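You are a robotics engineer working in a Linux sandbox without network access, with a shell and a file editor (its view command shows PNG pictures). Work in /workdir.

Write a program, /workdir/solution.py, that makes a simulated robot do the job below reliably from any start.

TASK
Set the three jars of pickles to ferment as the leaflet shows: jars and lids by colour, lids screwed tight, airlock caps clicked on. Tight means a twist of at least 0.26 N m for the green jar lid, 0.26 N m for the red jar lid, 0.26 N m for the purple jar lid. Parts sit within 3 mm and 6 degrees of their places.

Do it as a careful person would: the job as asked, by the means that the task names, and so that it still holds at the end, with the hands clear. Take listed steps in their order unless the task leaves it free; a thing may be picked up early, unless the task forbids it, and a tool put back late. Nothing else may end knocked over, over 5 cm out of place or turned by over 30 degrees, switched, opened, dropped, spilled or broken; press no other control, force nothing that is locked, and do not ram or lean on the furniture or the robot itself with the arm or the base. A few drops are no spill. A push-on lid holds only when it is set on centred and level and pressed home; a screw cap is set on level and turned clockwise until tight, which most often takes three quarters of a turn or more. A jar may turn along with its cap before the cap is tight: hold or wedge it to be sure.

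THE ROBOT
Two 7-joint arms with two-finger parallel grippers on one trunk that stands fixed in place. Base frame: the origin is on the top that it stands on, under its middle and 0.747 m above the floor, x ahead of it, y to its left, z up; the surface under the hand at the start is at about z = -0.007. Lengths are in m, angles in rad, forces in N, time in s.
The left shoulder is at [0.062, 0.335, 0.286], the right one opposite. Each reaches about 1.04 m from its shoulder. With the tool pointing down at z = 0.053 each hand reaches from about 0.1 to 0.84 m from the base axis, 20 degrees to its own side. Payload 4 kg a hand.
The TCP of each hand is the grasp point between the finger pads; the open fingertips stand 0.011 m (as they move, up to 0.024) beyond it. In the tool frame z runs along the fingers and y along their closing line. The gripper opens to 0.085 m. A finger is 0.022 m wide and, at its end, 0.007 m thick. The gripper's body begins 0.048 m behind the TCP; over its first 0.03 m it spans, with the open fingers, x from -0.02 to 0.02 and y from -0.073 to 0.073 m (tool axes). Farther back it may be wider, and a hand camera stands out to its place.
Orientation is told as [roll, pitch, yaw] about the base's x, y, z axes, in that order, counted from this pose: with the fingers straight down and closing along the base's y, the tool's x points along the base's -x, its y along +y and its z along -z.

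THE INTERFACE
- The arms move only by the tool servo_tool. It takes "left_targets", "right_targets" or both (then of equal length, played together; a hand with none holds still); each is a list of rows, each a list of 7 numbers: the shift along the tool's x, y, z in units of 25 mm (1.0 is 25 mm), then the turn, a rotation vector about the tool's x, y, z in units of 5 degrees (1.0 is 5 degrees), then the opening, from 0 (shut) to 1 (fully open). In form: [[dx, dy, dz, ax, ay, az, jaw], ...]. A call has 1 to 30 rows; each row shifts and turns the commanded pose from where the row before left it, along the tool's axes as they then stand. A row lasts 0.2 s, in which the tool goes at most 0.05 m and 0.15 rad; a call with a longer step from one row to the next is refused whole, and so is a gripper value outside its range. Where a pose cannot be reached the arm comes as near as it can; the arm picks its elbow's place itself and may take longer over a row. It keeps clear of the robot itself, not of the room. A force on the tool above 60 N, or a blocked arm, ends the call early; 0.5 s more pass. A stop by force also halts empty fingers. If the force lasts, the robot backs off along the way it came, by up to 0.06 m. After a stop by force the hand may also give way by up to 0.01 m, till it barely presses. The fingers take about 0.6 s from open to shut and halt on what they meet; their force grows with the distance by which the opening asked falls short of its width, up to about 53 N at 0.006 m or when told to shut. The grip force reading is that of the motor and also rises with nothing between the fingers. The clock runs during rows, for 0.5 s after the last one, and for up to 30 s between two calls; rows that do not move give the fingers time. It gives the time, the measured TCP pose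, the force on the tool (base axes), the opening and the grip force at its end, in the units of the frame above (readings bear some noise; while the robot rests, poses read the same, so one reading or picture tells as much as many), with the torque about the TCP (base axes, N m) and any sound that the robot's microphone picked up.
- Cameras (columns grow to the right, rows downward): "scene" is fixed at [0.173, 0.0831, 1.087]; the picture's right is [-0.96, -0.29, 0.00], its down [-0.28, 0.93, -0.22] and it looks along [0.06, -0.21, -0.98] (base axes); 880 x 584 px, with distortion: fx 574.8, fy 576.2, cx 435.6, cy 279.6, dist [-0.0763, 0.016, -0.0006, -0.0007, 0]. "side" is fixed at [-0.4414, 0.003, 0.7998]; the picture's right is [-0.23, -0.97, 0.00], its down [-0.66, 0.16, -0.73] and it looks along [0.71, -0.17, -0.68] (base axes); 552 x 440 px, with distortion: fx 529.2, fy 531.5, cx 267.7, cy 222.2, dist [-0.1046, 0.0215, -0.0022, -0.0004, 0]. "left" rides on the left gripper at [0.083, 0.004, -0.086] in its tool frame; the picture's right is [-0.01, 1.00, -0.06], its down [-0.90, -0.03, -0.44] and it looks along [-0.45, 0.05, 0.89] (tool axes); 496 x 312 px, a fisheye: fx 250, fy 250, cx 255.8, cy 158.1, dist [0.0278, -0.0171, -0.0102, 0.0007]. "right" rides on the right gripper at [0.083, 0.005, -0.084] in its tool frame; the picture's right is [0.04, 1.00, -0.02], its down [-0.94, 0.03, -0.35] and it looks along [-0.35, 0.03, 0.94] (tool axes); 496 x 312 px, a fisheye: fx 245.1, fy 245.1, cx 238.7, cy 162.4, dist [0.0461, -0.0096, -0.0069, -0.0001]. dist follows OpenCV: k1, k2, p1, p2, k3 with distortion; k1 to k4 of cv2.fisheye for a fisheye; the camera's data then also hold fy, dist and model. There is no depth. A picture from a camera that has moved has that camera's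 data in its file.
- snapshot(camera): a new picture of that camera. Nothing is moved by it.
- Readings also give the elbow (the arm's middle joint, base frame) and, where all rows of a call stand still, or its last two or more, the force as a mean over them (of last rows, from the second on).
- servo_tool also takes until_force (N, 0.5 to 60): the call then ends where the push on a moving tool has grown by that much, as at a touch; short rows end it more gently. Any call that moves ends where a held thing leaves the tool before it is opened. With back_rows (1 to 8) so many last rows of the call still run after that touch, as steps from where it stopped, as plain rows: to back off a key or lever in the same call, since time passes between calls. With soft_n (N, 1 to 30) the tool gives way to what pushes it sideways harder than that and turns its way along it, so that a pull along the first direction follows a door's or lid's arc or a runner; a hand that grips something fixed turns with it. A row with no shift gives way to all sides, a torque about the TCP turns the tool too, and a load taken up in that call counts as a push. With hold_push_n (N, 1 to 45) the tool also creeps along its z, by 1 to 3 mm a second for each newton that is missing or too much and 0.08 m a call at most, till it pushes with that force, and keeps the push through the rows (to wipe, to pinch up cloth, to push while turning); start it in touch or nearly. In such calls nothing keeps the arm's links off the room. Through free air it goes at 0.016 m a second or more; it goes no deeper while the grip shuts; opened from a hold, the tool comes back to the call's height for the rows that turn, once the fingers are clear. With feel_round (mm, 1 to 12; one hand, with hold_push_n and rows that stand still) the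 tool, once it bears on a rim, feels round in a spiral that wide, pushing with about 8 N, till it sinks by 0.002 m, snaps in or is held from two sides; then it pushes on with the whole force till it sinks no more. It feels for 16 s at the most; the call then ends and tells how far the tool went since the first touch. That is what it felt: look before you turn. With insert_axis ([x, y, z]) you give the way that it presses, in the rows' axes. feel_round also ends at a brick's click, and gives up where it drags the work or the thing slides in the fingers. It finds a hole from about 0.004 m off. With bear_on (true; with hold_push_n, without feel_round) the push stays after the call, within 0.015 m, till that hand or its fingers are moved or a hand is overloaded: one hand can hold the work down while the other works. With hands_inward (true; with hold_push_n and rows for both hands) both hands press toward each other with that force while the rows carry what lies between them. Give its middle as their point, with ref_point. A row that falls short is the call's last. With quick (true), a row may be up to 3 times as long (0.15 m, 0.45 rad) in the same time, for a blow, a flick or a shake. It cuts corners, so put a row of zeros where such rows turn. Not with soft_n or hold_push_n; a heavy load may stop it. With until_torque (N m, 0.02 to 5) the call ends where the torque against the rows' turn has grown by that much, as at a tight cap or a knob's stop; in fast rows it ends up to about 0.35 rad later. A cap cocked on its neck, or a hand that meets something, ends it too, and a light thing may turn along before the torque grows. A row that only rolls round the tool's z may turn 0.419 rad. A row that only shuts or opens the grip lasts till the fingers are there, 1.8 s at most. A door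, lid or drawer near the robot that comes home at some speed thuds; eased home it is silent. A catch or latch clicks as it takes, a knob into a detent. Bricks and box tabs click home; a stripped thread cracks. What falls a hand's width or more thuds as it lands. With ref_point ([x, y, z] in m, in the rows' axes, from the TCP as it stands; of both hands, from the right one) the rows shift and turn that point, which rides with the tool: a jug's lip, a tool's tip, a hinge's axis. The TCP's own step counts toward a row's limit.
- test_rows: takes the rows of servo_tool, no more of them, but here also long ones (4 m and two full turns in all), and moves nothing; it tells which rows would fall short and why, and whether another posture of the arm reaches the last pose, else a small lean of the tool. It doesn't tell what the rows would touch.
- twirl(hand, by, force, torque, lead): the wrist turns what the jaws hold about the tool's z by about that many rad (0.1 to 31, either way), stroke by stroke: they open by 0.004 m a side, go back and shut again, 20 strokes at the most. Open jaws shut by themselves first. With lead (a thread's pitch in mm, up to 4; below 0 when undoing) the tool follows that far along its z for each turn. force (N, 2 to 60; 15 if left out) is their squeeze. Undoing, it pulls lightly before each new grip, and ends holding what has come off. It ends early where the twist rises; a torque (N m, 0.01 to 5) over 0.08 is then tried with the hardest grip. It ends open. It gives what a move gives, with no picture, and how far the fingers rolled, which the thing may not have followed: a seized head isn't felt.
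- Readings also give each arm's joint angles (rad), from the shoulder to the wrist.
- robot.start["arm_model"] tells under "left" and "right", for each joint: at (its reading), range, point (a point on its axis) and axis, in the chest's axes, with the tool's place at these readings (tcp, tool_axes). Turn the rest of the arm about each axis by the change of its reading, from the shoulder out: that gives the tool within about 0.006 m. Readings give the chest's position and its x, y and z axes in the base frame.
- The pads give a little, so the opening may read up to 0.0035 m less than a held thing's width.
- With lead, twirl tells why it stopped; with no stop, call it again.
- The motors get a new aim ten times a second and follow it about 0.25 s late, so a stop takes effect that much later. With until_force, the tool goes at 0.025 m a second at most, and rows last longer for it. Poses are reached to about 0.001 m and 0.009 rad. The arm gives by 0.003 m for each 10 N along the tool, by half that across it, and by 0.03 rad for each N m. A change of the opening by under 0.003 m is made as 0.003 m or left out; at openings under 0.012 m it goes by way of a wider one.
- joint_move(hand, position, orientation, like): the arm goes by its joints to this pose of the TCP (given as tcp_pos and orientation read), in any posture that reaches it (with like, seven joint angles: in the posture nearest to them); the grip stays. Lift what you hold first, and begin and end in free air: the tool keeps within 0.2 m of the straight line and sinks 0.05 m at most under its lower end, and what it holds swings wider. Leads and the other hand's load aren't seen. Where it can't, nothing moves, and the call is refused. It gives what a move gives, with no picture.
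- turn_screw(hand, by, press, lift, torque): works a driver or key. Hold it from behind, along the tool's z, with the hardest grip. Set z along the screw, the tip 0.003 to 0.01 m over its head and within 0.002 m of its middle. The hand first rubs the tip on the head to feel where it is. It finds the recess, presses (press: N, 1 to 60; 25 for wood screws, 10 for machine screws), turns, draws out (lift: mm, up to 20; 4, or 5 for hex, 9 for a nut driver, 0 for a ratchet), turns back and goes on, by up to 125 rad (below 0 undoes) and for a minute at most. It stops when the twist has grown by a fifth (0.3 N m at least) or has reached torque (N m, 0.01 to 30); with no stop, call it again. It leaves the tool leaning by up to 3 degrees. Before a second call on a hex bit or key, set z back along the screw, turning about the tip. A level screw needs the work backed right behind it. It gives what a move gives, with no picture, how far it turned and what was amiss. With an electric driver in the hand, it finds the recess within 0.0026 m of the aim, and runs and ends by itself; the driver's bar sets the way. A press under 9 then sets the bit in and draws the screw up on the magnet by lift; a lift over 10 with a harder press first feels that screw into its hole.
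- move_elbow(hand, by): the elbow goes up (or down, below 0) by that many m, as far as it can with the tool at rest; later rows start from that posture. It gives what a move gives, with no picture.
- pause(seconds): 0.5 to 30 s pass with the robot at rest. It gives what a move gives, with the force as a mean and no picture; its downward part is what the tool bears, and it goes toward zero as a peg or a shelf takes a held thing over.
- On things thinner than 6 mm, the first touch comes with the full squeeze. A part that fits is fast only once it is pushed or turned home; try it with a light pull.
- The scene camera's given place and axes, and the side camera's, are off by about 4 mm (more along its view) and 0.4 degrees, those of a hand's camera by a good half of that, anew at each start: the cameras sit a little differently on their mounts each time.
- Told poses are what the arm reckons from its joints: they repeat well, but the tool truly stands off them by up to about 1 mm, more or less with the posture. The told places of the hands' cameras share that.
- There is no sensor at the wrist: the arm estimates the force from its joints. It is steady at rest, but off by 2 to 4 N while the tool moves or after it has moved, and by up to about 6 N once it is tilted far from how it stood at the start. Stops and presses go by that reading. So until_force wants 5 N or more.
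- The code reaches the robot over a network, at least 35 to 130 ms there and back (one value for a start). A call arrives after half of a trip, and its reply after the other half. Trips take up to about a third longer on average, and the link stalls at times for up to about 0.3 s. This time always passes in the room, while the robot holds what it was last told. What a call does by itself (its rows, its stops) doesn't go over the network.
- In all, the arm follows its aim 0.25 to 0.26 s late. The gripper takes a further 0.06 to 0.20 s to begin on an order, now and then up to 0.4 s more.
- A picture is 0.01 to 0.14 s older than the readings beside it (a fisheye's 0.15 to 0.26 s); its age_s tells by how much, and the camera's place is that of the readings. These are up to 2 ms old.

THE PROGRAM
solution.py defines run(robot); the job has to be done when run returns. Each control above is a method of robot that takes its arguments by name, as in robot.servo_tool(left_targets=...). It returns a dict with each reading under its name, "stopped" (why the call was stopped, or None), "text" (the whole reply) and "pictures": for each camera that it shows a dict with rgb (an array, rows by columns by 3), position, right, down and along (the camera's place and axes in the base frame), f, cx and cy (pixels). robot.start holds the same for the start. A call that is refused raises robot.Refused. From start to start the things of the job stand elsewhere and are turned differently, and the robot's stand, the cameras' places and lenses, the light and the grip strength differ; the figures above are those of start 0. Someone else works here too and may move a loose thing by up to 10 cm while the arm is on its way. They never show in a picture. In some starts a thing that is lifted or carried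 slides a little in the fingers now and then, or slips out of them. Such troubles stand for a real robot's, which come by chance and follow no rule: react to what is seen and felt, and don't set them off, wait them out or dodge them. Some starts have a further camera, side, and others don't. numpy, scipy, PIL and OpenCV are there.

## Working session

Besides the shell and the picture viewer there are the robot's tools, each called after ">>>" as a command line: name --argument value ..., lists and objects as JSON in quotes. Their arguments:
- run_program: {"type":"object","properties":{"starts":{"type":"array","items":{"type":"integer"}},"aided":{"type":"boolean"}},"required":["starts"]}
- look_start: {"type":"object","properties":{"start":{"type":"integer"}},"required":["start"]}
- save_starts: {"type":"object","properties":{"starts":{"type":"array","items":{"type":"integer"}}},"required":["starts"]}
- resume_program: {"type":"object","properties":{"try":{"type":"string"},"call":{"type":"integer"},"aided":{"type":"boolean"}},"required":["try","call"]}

Start 0 reads:
t: 0.0
left_tcp_pos: [0.4559, 0.0595, 0.2706]
left_orientation: [0.0, 0.0, 0.0]
left_wrist_force: [0.0, 0.0, 0.0]
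left_wrist_torque: [0.0, 0.0, 0.0]
left_grip_width: 0.0851
left_grip_force: 0.0
left_joint angles: [0.337, 0.471, -0.412, 1.405, 0.19, 1.304, 2.382]
left_elbow: [0.2401, 0.273, 0.662]
right_tcp_pos: [0.4515, -0.4352, 0.2399]
right_orientation: [0.0, 0.0, 0.001]
right_wrist_force: [0.0, 0.0, 0.0]
right_wrist_torque: [0.0, 0.0, 0.0]
right_grip_width: 0.0851
right_grip_force: 0.0
right_joint angles: [0.503, 0.44, 1.098, 1.756, -0.419, 1.206, -2.429]
right_elbow: [0.2259, -0.2488, 0.664]
chest position: [0.0001, 0.0, 0.2857]
chest axes: [[1.0, 0.0, 0.0], [0.0, 1.0, 0.0], [0.0, 0.0, 1.0]]
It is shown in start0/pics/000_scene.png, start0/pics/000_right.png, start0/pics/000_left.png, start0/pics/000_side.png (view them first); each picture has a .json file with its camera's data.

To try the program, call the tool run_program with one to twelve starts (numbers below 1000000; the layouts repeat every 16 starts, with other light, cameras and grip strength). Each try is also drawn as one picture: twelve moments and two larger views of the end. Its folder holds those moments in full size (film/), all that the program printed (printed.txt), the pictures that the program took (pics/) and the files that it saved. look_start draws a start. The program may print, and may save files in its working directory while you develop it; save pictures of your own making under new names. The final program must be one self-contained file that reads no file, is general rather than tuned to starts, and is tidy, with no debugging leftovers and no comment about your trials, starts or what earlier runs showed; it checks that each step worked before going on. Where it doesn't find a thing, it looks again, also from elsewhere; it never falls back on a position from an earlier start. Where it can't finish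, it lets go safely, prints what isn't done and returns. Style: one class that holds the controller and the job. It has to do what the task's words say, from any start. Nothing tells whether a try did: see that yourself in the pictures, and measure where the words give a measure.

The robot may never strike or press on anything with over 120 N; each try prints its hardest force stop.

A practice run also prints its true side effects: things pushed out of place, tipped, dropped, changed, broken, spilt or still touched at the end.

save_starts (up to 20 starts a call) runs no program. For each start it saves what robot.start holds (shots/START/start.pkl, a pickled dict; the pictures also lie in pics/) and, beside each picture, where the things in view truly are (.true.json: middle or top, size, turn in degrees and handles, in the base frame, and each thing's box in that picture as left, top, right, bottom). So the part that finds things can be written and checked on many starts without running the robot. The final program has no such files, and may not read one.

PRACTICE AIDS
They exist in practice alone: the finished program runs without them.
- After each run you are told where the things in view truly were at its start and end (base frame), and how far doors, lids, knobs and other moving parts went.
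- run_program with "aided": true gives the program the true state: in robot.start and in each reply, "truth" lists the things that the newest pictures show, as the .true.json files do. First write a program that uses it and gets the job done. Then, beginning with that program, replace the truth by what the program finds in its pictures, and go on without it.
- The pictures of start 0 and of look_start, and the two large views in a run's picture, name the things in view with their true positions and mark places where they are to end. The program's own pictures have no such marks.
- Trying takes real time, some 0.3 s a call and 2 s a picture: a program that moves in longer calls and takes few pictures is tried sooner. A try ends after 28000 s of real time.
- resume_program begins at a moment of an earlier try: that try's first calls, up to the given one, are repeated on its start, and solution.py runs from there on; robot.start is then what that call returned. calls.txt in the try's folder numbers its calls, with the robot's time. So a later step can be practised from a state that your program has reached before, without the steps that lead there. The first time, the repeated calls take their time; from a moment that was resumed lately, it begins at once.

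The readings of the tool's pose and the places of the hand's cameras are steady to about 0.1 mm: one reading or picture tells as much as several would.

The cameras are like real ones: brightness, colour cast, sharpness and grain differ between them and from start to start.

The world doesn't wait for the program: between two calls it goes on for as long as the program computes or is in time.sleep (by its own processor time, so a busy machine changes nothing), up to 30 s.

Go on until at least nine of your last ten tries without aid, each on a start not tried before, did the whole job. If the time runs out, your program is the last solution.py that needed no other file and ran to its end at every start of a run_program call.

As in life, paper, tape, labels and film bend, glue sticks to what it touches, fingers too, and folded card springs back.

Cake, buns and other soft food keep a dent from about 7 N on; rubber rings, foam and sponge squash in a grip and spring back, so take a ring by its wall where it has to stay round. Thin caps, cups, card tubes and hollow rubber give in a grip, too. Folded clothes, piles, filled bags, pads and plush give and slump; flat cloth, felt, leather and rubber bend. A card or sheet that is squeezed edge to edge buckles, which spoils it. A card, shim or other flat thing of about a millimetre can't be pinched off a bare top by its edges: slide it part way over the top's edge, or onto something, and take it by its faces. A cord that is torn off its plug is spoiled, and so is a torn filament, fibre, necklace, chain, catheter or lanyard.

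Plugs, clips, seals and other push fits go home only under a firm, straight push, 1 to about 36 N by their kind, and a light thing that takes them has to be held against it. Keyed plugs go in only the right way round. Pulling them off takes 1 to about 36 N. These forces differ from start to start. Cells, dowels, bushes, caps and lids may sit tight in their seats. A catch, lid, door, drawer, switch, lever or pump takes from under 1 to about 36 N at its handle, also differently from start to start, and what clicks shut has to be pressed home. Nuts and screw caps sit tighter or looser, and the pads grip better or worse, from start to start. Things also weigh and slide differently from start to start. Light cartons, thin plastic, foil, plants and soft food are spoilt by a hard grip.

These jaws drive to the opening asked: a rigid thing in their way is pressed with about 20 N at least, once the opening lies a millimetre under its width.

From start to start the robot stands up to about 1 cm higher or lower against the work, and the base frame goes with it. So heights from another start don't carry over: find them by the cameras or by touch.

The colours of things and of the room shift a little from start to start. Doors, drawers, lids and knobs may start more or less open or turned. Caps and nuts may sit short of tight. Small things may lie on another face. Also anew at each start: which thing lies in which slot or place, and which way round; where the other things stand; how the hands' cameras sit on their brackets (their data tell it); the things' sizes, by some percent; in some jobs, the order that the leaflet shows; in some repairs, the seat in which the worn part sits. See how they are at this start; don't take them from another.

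```bash
cd /workdir; ls -laR . | head -60; cat start0/pics/*.json; nproc; free -g; python3 -c "import cv2,scipy,numpy,sys;print(cv2.__version__,scipy.__version__,numpy.__version__,sys.version)"
```

```text
.:
total 16
drwxr-xr-x  4 agent agent 4096 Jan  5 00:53 .
drwxr-xr-x 22 root  root  4096 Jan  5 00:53 ..
drwxr-xr-x  2 agent agent 4096 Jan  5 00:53 pics
drwxr-xr-x  3 agent agent 4096 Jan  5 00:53 start0

./pics:
total 8
drwxr-xr-x 2 agent agent 4096 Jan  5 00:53 .
drwxr-xr-x 4 agent agent 4096 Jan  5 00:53 ..

./start0:
total 12
drwxr-xr-x 3 agent agent 4096 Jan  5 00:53 .
drwxr-xr-x 4 agent agent 4096 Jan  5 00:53 ..
drwxr-xr-x 2 agent agent 4096 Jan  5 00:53 pics

./start0/pics:
total 1616
drwxr-xr-x 2 agent agent   4096 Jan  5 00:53 .
drwxr-xr-x 3 agent agent   4096 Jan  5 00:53 ..
-rw-r--r-- 1 agent agent    275 Jan  1  1970 000_left.json
-rw-r--r-- 1 agent agent 247999 Jan  1  1970 000_left.png
-rw-r--r-- 1 agent agent    275 Jan  1  1970 000_right.json
-rw-r--r-- 1 agent agent 223957 Jan  1  1970 000_right.png
-rw-r--r-- 1 agent agent    273 Jan  1  1970 000_scene.json
-rw-r--r-- 1 agent agent 759041 Jan  1  1970 000_scene.png
-rw-r--r-- 1 agent agent    278 Jan  1  1970 000_side.json
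-rw-r--r-- 1 agent agent 389175 Jan  1  1970 000_side.png
{"position": [0.3731, 0.0637, 0.3576], "right": [0.0061, 0.9983, 0.0581], "down": [0.8955, -0.0313, 0.4438], "along": [0.4449, 0.0493, -0.8942], "f": 250.0, "cx": 255.8, "cy": 158.1, "fy": 250.0, "dist": [0.0278, -0.0171, -0.0102, 0.0007], "model": "fisheye", "age_s": 0.188}{"position": [0.3692, -0.431, 0.3242], "right": [-0.0395, 0.9991, 0.015], "down": [0.9357, 0.0317, 0.3511], "along": [0.3504, 0.0279, -0.9362], "f": 245.1, "cx": 238.7, "cy": 162.4, "fy": 245.1, "dist": [0.0461, -0.0096, -0.0069, -0.0001], "model": "fisheye", "age_s": 0.228}{"position": [0.173, 0.0831, 1.087], "right": [-0.9567, -0.291, 0.0], "down": [-0.2841, 0.934, -0.2165], "along": [0.063, -0.2071, -0.9763], "f": 574.8, "cx": 435.6, "cy": 279.6, "fy": 576.2, "dist": [-0.0763, 0.016, -0.0006, -0.0007, 0], "model": "radial", "age_s": 0.119}{"position": [-0.4414, 0.003, 0.7998], "right": [-0.2304, -0.9731, 0.0], "down": [-0.6632, 0.157, -0.7318], "along": [0.7121, -0.1686, -0.6815], "f": 529.2, "cx": 267.7, "cy": 222.2, "fy": 531.5, "dist": [-0.1046, 0.0215, -0.0022, -0.0004, 0], "model": "radial", "age_s": 0.092}2
               total        used        free      shared  buff/cache   available
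Mem:               3           0           3           0           0           3
Swap:              0           0           0
4.12.0 1.16.1 2.3.5 3.13.15 (main, Aug  5 2026, 12:25:43) [GCC 15.3.0]
```

View /workdir/start0/pics/000_scene.png

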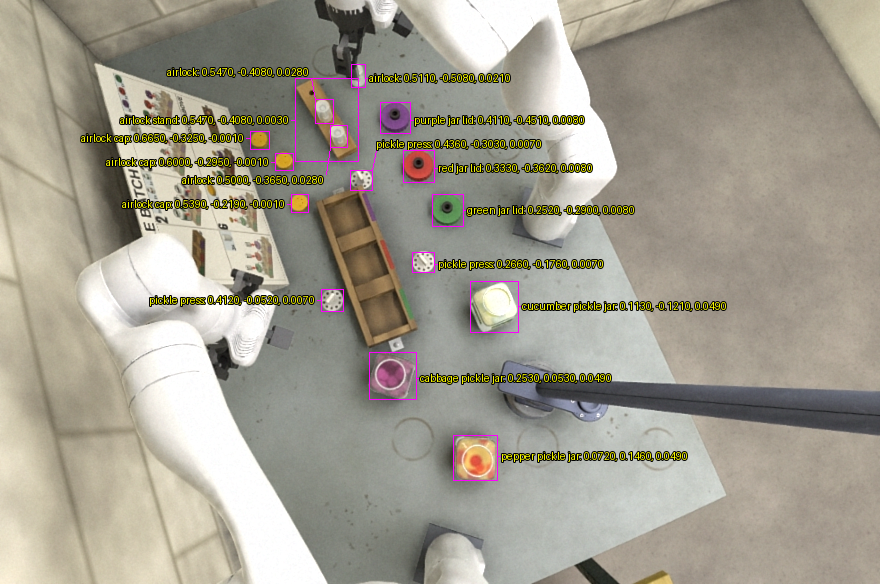

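View /workdir/start0/pics/000_right.png

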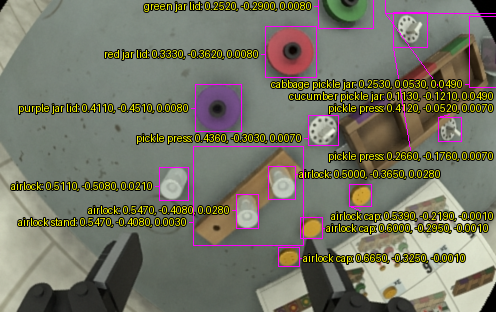

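View /workdir/start0/pics/000_left.png

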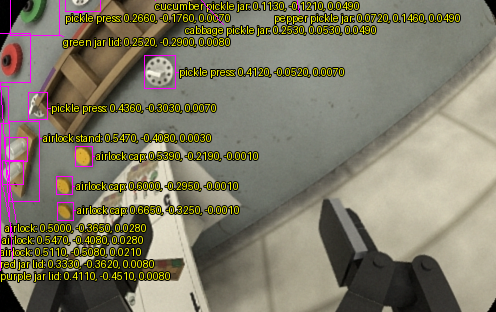

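View /workdir/start0/pics/000_side.png

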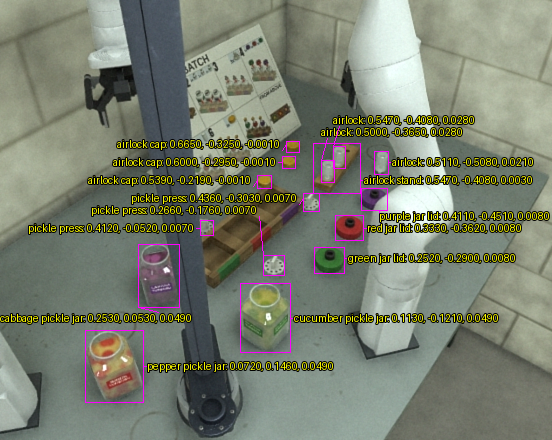

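>>> save_starts --starts '[0,1,2,3,4,5,6,7,8,9,10,11,12,13,14,15]'

```text
shots/0: start.pkl, pics/000_scene.true.json, pics/000_right.true.json, pics/000_left.true.json, pics/000_side.true.json
shots/1: start.pkl, 
shots/2: start.pkl, pics/000_scene.true.json, pics/000_right.true.json, pics/000_left.true.json, pics/000_side.true.json
shots/3: start.pkl, pics/000_scene.true.json, pics/000_right.true.json, pics/000_left.true.json, pics/000_side.true.json
shots/4: start.pkl, pics/000_scene.true.json, pics/000_right.true.json, pics/000_left.true.json, pics/000_side.true.json
shots/5: start.pkl, pics/000_scene.true.json, pics/000_right.true.json, pics/000_left.true.json, pics/000_side.true.json
shots/6: start.pkl, pics/000_scene.true.json, pics/000_right.true.json, pics/000_left.true.json, pics/000_side.true.json
shots/7: start.pkl, pics/000_scene.true.json, pics/000_right.true.json, pics/000_left.true.json, pics/000_side.true.json
shots/8: start.pkl, pics/000_scene.true.json, pics/000_right.true.json, pics/000_left.true.json, pics/000_side.true.json
shots/9: start.pkl, pics/000_scene.true.json, pics/000_right.true.json, pics/000_left.true.json, pics/000_side.true.json
shots/10: start.pkl, pics/000_scene.true.json, pics/000_right.true.json, pics/000_left.true.json, pics/000_side.true.json
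shots/11: start.pkl, pics/000_scene.true.json, pics/000_right.true.json, pics/000_left.true.json, pics/000_side.true.json
shots/12: start.pkl, pics/000_scene.true.json, pics/000_right.true.json, pics/000_left.true.json, pics/000_side.true.json
shots/13: start.pkl, pics/000_scene.true.json, pics/000_right.true.json, pics/000_left.true.json, pics/000_side.true.json
shots/14: start.pkl, pics/000_scene.true.json, pics/000_right.true.json, pics/000_left.true.json, pics/000_side.true.json
shots/15: start.pkl, pics/000_scene.true.json, pics/000_right.true.json, pics/000_left.true.json, pics/000_side.true.json
```

```bash
cd /workdir; ls -la shots/0 shots/0/pics shots/1 shots/1/*; cat shots/0/pics/000_scene.true.json; python3 -c "
import pickle
d=pickle.load(open('shots/0/start.pkl','rb'))
for k,v in d.items():
    if k=='pictures':
        for c,p in v.items(): print(c,{a:(b.shape if a=='rgb' else b) for a,b in p.items()})
    else: print(k,v)
d=pickle.load(open('shots/1/start.pkl','rb'))
print(d.keys())
"
```

```text
-rw-r--r-- 1 agent agent 3204389 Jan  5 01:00 shots/1/start.pkl

shots/0:
total 3144
drwxr-xr-x  3 agent agent    4096 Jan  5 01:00 .
drwxr-xr-x 18 agent agent    4096 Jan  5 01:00 ..
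drwxr-xr-x  2 agent agent    4096 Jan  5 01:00 pics
-rw-r--r--  1 agent agent 3204380 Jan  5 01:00 start.pkl

shots/0/pics:
total 1592
drwxr-xr-x 2 agent agent   4096 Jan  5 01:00 .
drwxr-xr-x 3 agent agent   4096 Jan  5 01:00 ..
-rw-r--r-- 1 agent agent    275 Jan  1  1970 000_left.json
-rw-r--r-- 1 agent agent 227677 Jan  1  1970 000_left.png
-rw-r--r-- 1 agent agent   2800 Jan  1  1970 000_left.true.json
-rw-r--r-- 1 agent agent    275 Jan  1  1970 000_right.json
-rw-r--r-- 1 agent agent 204205 Jan  1  1970 000_right.png
-rw-r--r-- 1 agent agent   2793 Jan  1  1970 000_right.true.json
-rw-r--r-- 1 agent agent    273 Jan  1  1970 000_scene.json
-rw-r--r-- 1 agent agent 771345 Jan  1  1970 000_scene.png
-rw-r--r-- 1 agent agent   2827 Jan  1  1970 000_scene.true.json
-rw-r--r-- 1 agent agent    278 Jan  1  1970 000_side.json
-rw-r--r-- 1 agent agent 378866 Jan  1  1970 000_side.png
-rw-r--r-- 1 agent agent   2830 Jan  1  1970 000_side.true.json

shots/1:
total 3144
drwxr-xr-x  3 agent agent    4096 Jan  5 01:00 .
drwxr-xr-x 18 agent agent    4096 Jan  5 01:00 ..
drwxr-xr-x  2 agent agent    4096 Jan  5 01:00 pics
-rw-r--r--  1 agent agent 3204389 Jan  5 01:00 start.pkl

shots/1/pics:
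total 1464
drwxr-xr-x 2 agent agent   4096 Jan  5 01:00 .
drwxr-xr-x 3 agent agent   4096 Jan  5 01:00 ..
-rw-r--r-- 1 agent agent    273 Jan  1  1970 000_left.json
-rw-r--r-- 1 agent agent 222722 Jan  1  1970 000_left.png
-rw-r--r-- 1 agent agent    275 Jan  1  1970 000_right.json
-rw-r--r-- 1 agent agent 232892 Jan  1  1970 000_right.png
-rw-r--r-- 1 agent agent    277 Jan  1  1970 000_scene.json
-rw-r--r-- 1 agent agent 675922 Jan  1  1970 000_scene.png
-rw-r--r-- 1 agent agent    278 Jan  1  1970 000_side.json
-rw-r--r-- 1 agent agent 331840 Jan  1  1970 000_side.png
{"time_s": 0.0, "things": [{"name": "cucumber pickle jar", "centre": [0.113, -0.121, 0.049], "size": [0.07, 0.07, 0.11], "yaw": 129.0, "tilt": 0, "foot_top_z": [-0.007, 0.104], "box": [470, 281, 518, 332]}, {"name": "pickle press", "centre": [0.412, -0.052, 0.007], "size": [0.043, 0.043, 0.028], "yaw": -110.0, "tilt": 0, "foot_top_z": [-0.007, 0.021], "box": [321, 289, 343, 311]}, {"name": "airlock", "centre": [0.5, -0.365, 0.028], "size": [0.029, 0.029, 0.056], "yaw": -67.0, "tilt": 0, "foot_top_z": [-0.001, 0.056], "box": [330, 125, 347, 147]}, {"name": "pepper pickle jar", "centre": [0.072, 0.146, 0.049], "size": [0.07, 0.07, 0.11], "yaw": 14.0, "tilt": 0, "foot_top_z": [-0.007, 0.104], "box": [453, 435, 497, 480]}, {"name": "pickle press", "centre": [0.266, -0.176, 0.007], "size": [0.043, 0.043, 0.028], "yaw": -33.0, "tilt": 0, "foot_top_z": [-0.007, 0.021], "box": [412, 252, 434, 272]}, {"name": "airlock", "centre": [0.547, -0.408, 0.028], "size": [0.029, 0.029, 0.056], "yaw": 99.0, "tilt": 0, "foot_top_z": [-0.001, 0.056], "box": [315, 99, 333, 123]}, {"name": "cabbage pickle jar", "centre": [0.253, 0.053, 0.049], "size": [0.07, 0.07, 0.11], "yaw": -90.0, "tilt": 0, "foot_top_z": [-0.007, 0.104], "box":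 [369, 352, 416, 399]}, {"name": "pickle press", "centre": [0.436, -0.303, 0.007], "size": [0.043, 0.043, 0.028], "yaw": -44.0, "tilt": 0, "foot_top_z": [-0.007, 0.021], "box": [350, 170, 372, 190]}, {"name": "airlock", "centre": [0.511, -0.508, 0.021], "size": [0.029, 0.029, 0.056], "yaw": 173.0, "tilt": 0, "foot_top_z": [-0.007, 0.05], "box": [351, 64, 365, 87]}, {"name": "green jar lid", "centre": [0.252, -0.29, 0.008], "size": [0.061, 0.061, 0.029], "yaw": 140.0, "tilt": 0, "foot_top_z": [-0.007, 0.022], "box": [432, 194, 463, 226]}, {"name": "airlock cap", "centre": [0.539, -0.219, -0.001], "size": [0.036, 0.034, 0.011], "yaw": -54.0, "tilt": 0, "foot_top_z": [-0.007, 0.005], "box": [291, 194, 308, 212]}, {"name": "red jar lid", "centre": [0.333, -0.362, 0.008], "size": [0.061, 0.061, 0.029], "yaw": -57.0, "tilt": 0, "foot_top_z": [-0.007, 0.022], "box": [403, 150, 434, 182]}, {"name": "airlock cap", "centre": [0.6, -0.295, -0.001], "size": [0.036, 0.034, 0.011], "yaw": 142.0, "tilt": 0, "foot_top_z": [-0.007, 0.005], "box": [275, 153, 293, 170]}, {"name": "purple jar lid", "centre": [0.411, -0.451, 0.008], "size": [0.061, 0.061, 0.029], "yaw": 48.0, "tilt": 0, "foot_top_z": [-0.007, 0.022], "box": [380, 102, 410, 133]}, {"name": "airlock cap", "centre": [0.665, -0.325, -0.001], "size": [0.036, 0.034, 0.011], "yaw": -158.0, "tilt": 0, "foot_top_z": [-0.007, 0.005], "box": [250, 131, 269, 149]}, {"name": "airlock stand", "centre": [0.547, -0.408, 0.003], "size": [0.184, 0.045, 0.019], "yaw": -43.0, "tilt": 0, "foot_top_z": [-0.007, 0.013], "box": [295, 78, 358, 161]}]}stopped None
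text t: 0.0
left_tcp_pos: [0.4559, 0.0595, 0.2706]
left_orientation: [0.0, 0.0, 0.0]
left_wrist_force: [0.0, 0.0, 0.0]
left_wrist_torque: [0.0, 0.0, 0.0]
left_grip_width: 0.0851
left_grip_force: 0.0
left_joint angles: [0.337, 0.471, -0.412, 1.405, 0.19, 1.304, 2.382]
left_elbow: [0.2401, 0.273, 0.662]
right_tcp_pos: [0.4515, -0.4352, 0.2399]
right_orientation: [0.0, 0.0, 0.001]
right_wrist_force: [0.0, 0.0, 0.0]
right_wrist_torque: [0.0, 0.0, 0.0]
right_grip_width: 0.0851
right_grip_force: 0.0
right_joint angles: [0.503, 0.44, 1.098, 1.756, -0.419, 1.206, -2.429]
right_elbow: [0.2259, -0.2488, 0.664]
chest position: [0.0001, 0.0, 0.2857]
chest axes: [[1.0, 0.0, 0.0], [0.0, 1.0, 0.0], [0.0, 0.0, 1.0]]
t 0.0
left_tcp_pos [0.4559, 0.0595, 0.2706]
left_orientation [0.0, 0.0, 0.0]
left_wrist_force [0.0, 0.0, 0.0]
left_wrist_torque [0.0, 0.0, 0.0]
left_grip_width 0.0851
left_grip_force 0.0
left_joint angles [0.337, 0.471, -0.412, 1.405, 0.19, 1.304, 2.382]
left_elbow [0.2401, 0.273, 0.662]
right_tcp_pos [0.4515, -0.4352, 0.2399]
right_orientation [0.0, 0.0, 0.001]
right_wrist_force [0.0, 0.0, 0.0]
right_wrist_torque [0.0, 0.0, 0.0]
right_grip_width 0.0851
right_grip_force 0.0
right_joint angles [0.503, 0.44, 1.098, 1.756, -0.419, 1.206, -2.429]
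right_elbow [0.2259, -0.2488, 0.664]
chest position [0.0001, 0.0, 0.2857]
chest axes [[1.0, 0.0, 0.0], [0.0, 1.0, 0.0], [0.0, 0.0, 1.0]]
scene {'position': array([0.173 , 0.0831, 1.087 ]), 'right': array([-0.9567, -0.291 ,  0.    ]), 'down': array([-0.2841,  0.934 , -0.2165]), 'along': array([ 0.063 , -0.2071, -0.9763]), 'f': 574.8, 'cx': 435.6, 'cy': 279.6, 'fy': 576.2, 'dist': array([-0.0763,  0.016 , -0.0006, -0.0007,  0.    ]), 'model': 'radial', 'age_s': 0.119, 'rgb': (584, 880, 3)}
right {'position': array([ 0.3692, -0.431 ,  0.3242]), 'right': array([-0.0395,  0.9991,  0.015 ]), 'down': array([0.9357, 0.0317, 0.3511]), 'along': array([ 0.3504,  0.0279, -0.9362]), 'f': 245.1, 'cx': 238.7, 'cy': 162.4, 'fy': 245.1, 'dist': array([ 0.0461, -0.0096, -0.0069, -0.0001]), 'model': 'fisheye', 'age_s': 0.228, 'rgb': (312, 496, 3)}
left {'position': array([0.3731, 0.0637, 0.3576]), 'right': array([0.0061, 0.9983, 0.0581]), 'down': array([ 0.8955, -0.0313,  0.4438]), 'along': array([ 0.4449,  0.0493, -0.8942]), 'f': 250.0, 'cx': 255.8, 'cy': 158.1, 'fy': 250.0, 'dist': array([ 0.0278, -0.0171, -0.0102,  0.0007]), 'model': 'fisheye', 'age_s': 0.188, 'rgb': (312, 496, 3)}
side {'position': array([-0.4414,  0.003 ,  0.7998]), 'right': array([-0.2304, -0.9731,  0.    ]), 'down': array([-0.6632,  0.157 , -0.7318]), 'along': array([ 0.7121, -0.1686, -0.6815]), 'f': 529.2, 'cx': 267.7, 'cy': 222.2, 'fy': 531.5, 'dist': array([-0.1046,  0.0215, -0.0022, -0.0004,  0.    ]), 'model': 'radial', 'age_s': 0.092, 'rgb': (440, 552, 3)}
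arm_model {'left': {'at': [0.33702, 0.47159, -0.4119, 1.40516, 0.18989, 1.30394, 2.38255], 'range': [[-3.05433, 3.05433], [-2.19911, 2.19911], [-3.05433, 3.05433], [0.03491, 2.53073], [-3.05433, 3.05433], [-2.04204, 2.04204], [-3.05433, 3.05433]], 'point': [[0.06, 0.33, -0.1283], [0.0618, 0.3351, 0.0], [0.1541, 0.3095, 0.1875], [0.2402, 0.2731, 0.376], [0.382, 0.13, 0.3222], [0.456, 0.0596, 0.2943], [0.456, 0.0595, 0.1269]], 'axis': [[0.0, 0.0, -1.0], [0.3306, 0.9438, 0.0], [0.4287, -0.1502, 0.8909], [0.6396, 0.7469, -0.1819], [0.7, -0.6637, -0.2636], [0.6881, 0.7256, 0.0002], [0.0002, 0.0001, -1.0]], 'slides': [False, False, False, False, False, False, False], 'tcp': [0.456, 0.0595, -0.0152], 'tool_axes': [[-1.0, -0.0002, -0.0002], [-0.0002, 1.0, 0.0001], [0.0002, 0.0001, -1.0]]}, 'right': {'at': [0.50196, 0.4393, 1.09729, 1.75667, -0.41801, 1.20532, -2.42932], 'range': [[-3.05433, 3.05433], [-2.19911, 2.19911], [-3.05433, 3.05433], [0.03491, 2.53073], [-3.05433, 3.05433], [-2.04204, 2.04204], [-3.05433, 3.05433]], 'point': [[0.06, -0.33, -0.1283], [0.0626, -0.3347, 0.0], [0.1441, -0.2972, 0.1904], [0.2256, -0.2492, 0.3784], [0.3762, -0.3712, 0.3014], [0.4513, -0.4356, 0.2635], [0.4514, -0.4353, 0.0961]], 'axis': [[0.0, 0.0, 1.0], [-0.4812, 0.8766, 0.0], [-0.3728, -0.2046, -0.9051], [0.4867, 0.7873, -0.3785], [-0.7075, 0.6094, 0.3578], [0.6528, 0.7575, 0.0007], [-0.0001, -0.0008, 1.0]], 'slides': [False, False, False, False, False, False, False], 'tcp': [0.4514, -0.4352, -0.046], 'tool_axes': [[-1.0, -0.001, -0.0001], [-0.001, 1.0, 0.0008], [0.0001, 0.0008, -1.0]]}}
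dict_keys(['stopped', 'text', 't', 'left_tcp_pos', 'left_orientation', 'left_wrist_force', 'left_wrist_torque', 'left_grip_width', 'left_grip_force', 'left_joint angles', 'left_elbow', 'right_tcp_pos', 'right_orientation', 'right_wrist_force', 'right_wrist_torque', 'right_grip_width', 'right_grip_force', 'right_joint angles', 'right_elbow', 'chest position', 'chest axes', 'pictures', 'arm_model'])
```

```bash
cd /workdir; mkdir -p v; python3 -c "
import cv2,numpy as np
for g in range(4):
    ims=[cv2.imread(f'shots/{i}/pics/000_scene.png') for i in range(g*4,g*4+4)]
    print([i.shape for i in ims])
    ims=[cv2.resize(i,(880,584)) for i in ims]
    cv2.imwrite(f'v/scene{g}.jpg',np.vstack([np.hstack(ims[:2]),np.hstack(ims[2:])]))
im=cv2.imread('shots/0/pics/000_side.png')
cv2.imwrite('v/a.png',cv2.resize(im[10:200,140:330],None,fx=5,fy=5,interpolation=cv2.INTER_CUBIC))
"
```

```text
[(584, 880, 3), (584, 880, 3), (584, 880, 3), (584, 880, 3)]
[(584, 880, 3), (584, 880, 3), (584, 880, 3), (584, 880, 3)]
[(584, 880, 3), (584, 880, 3), (584, 880, 3), (584, 880, 3)]
[(584, 880, 3), (584, 880, 3), (584, 880, 3), (584, 880, 3)]
```

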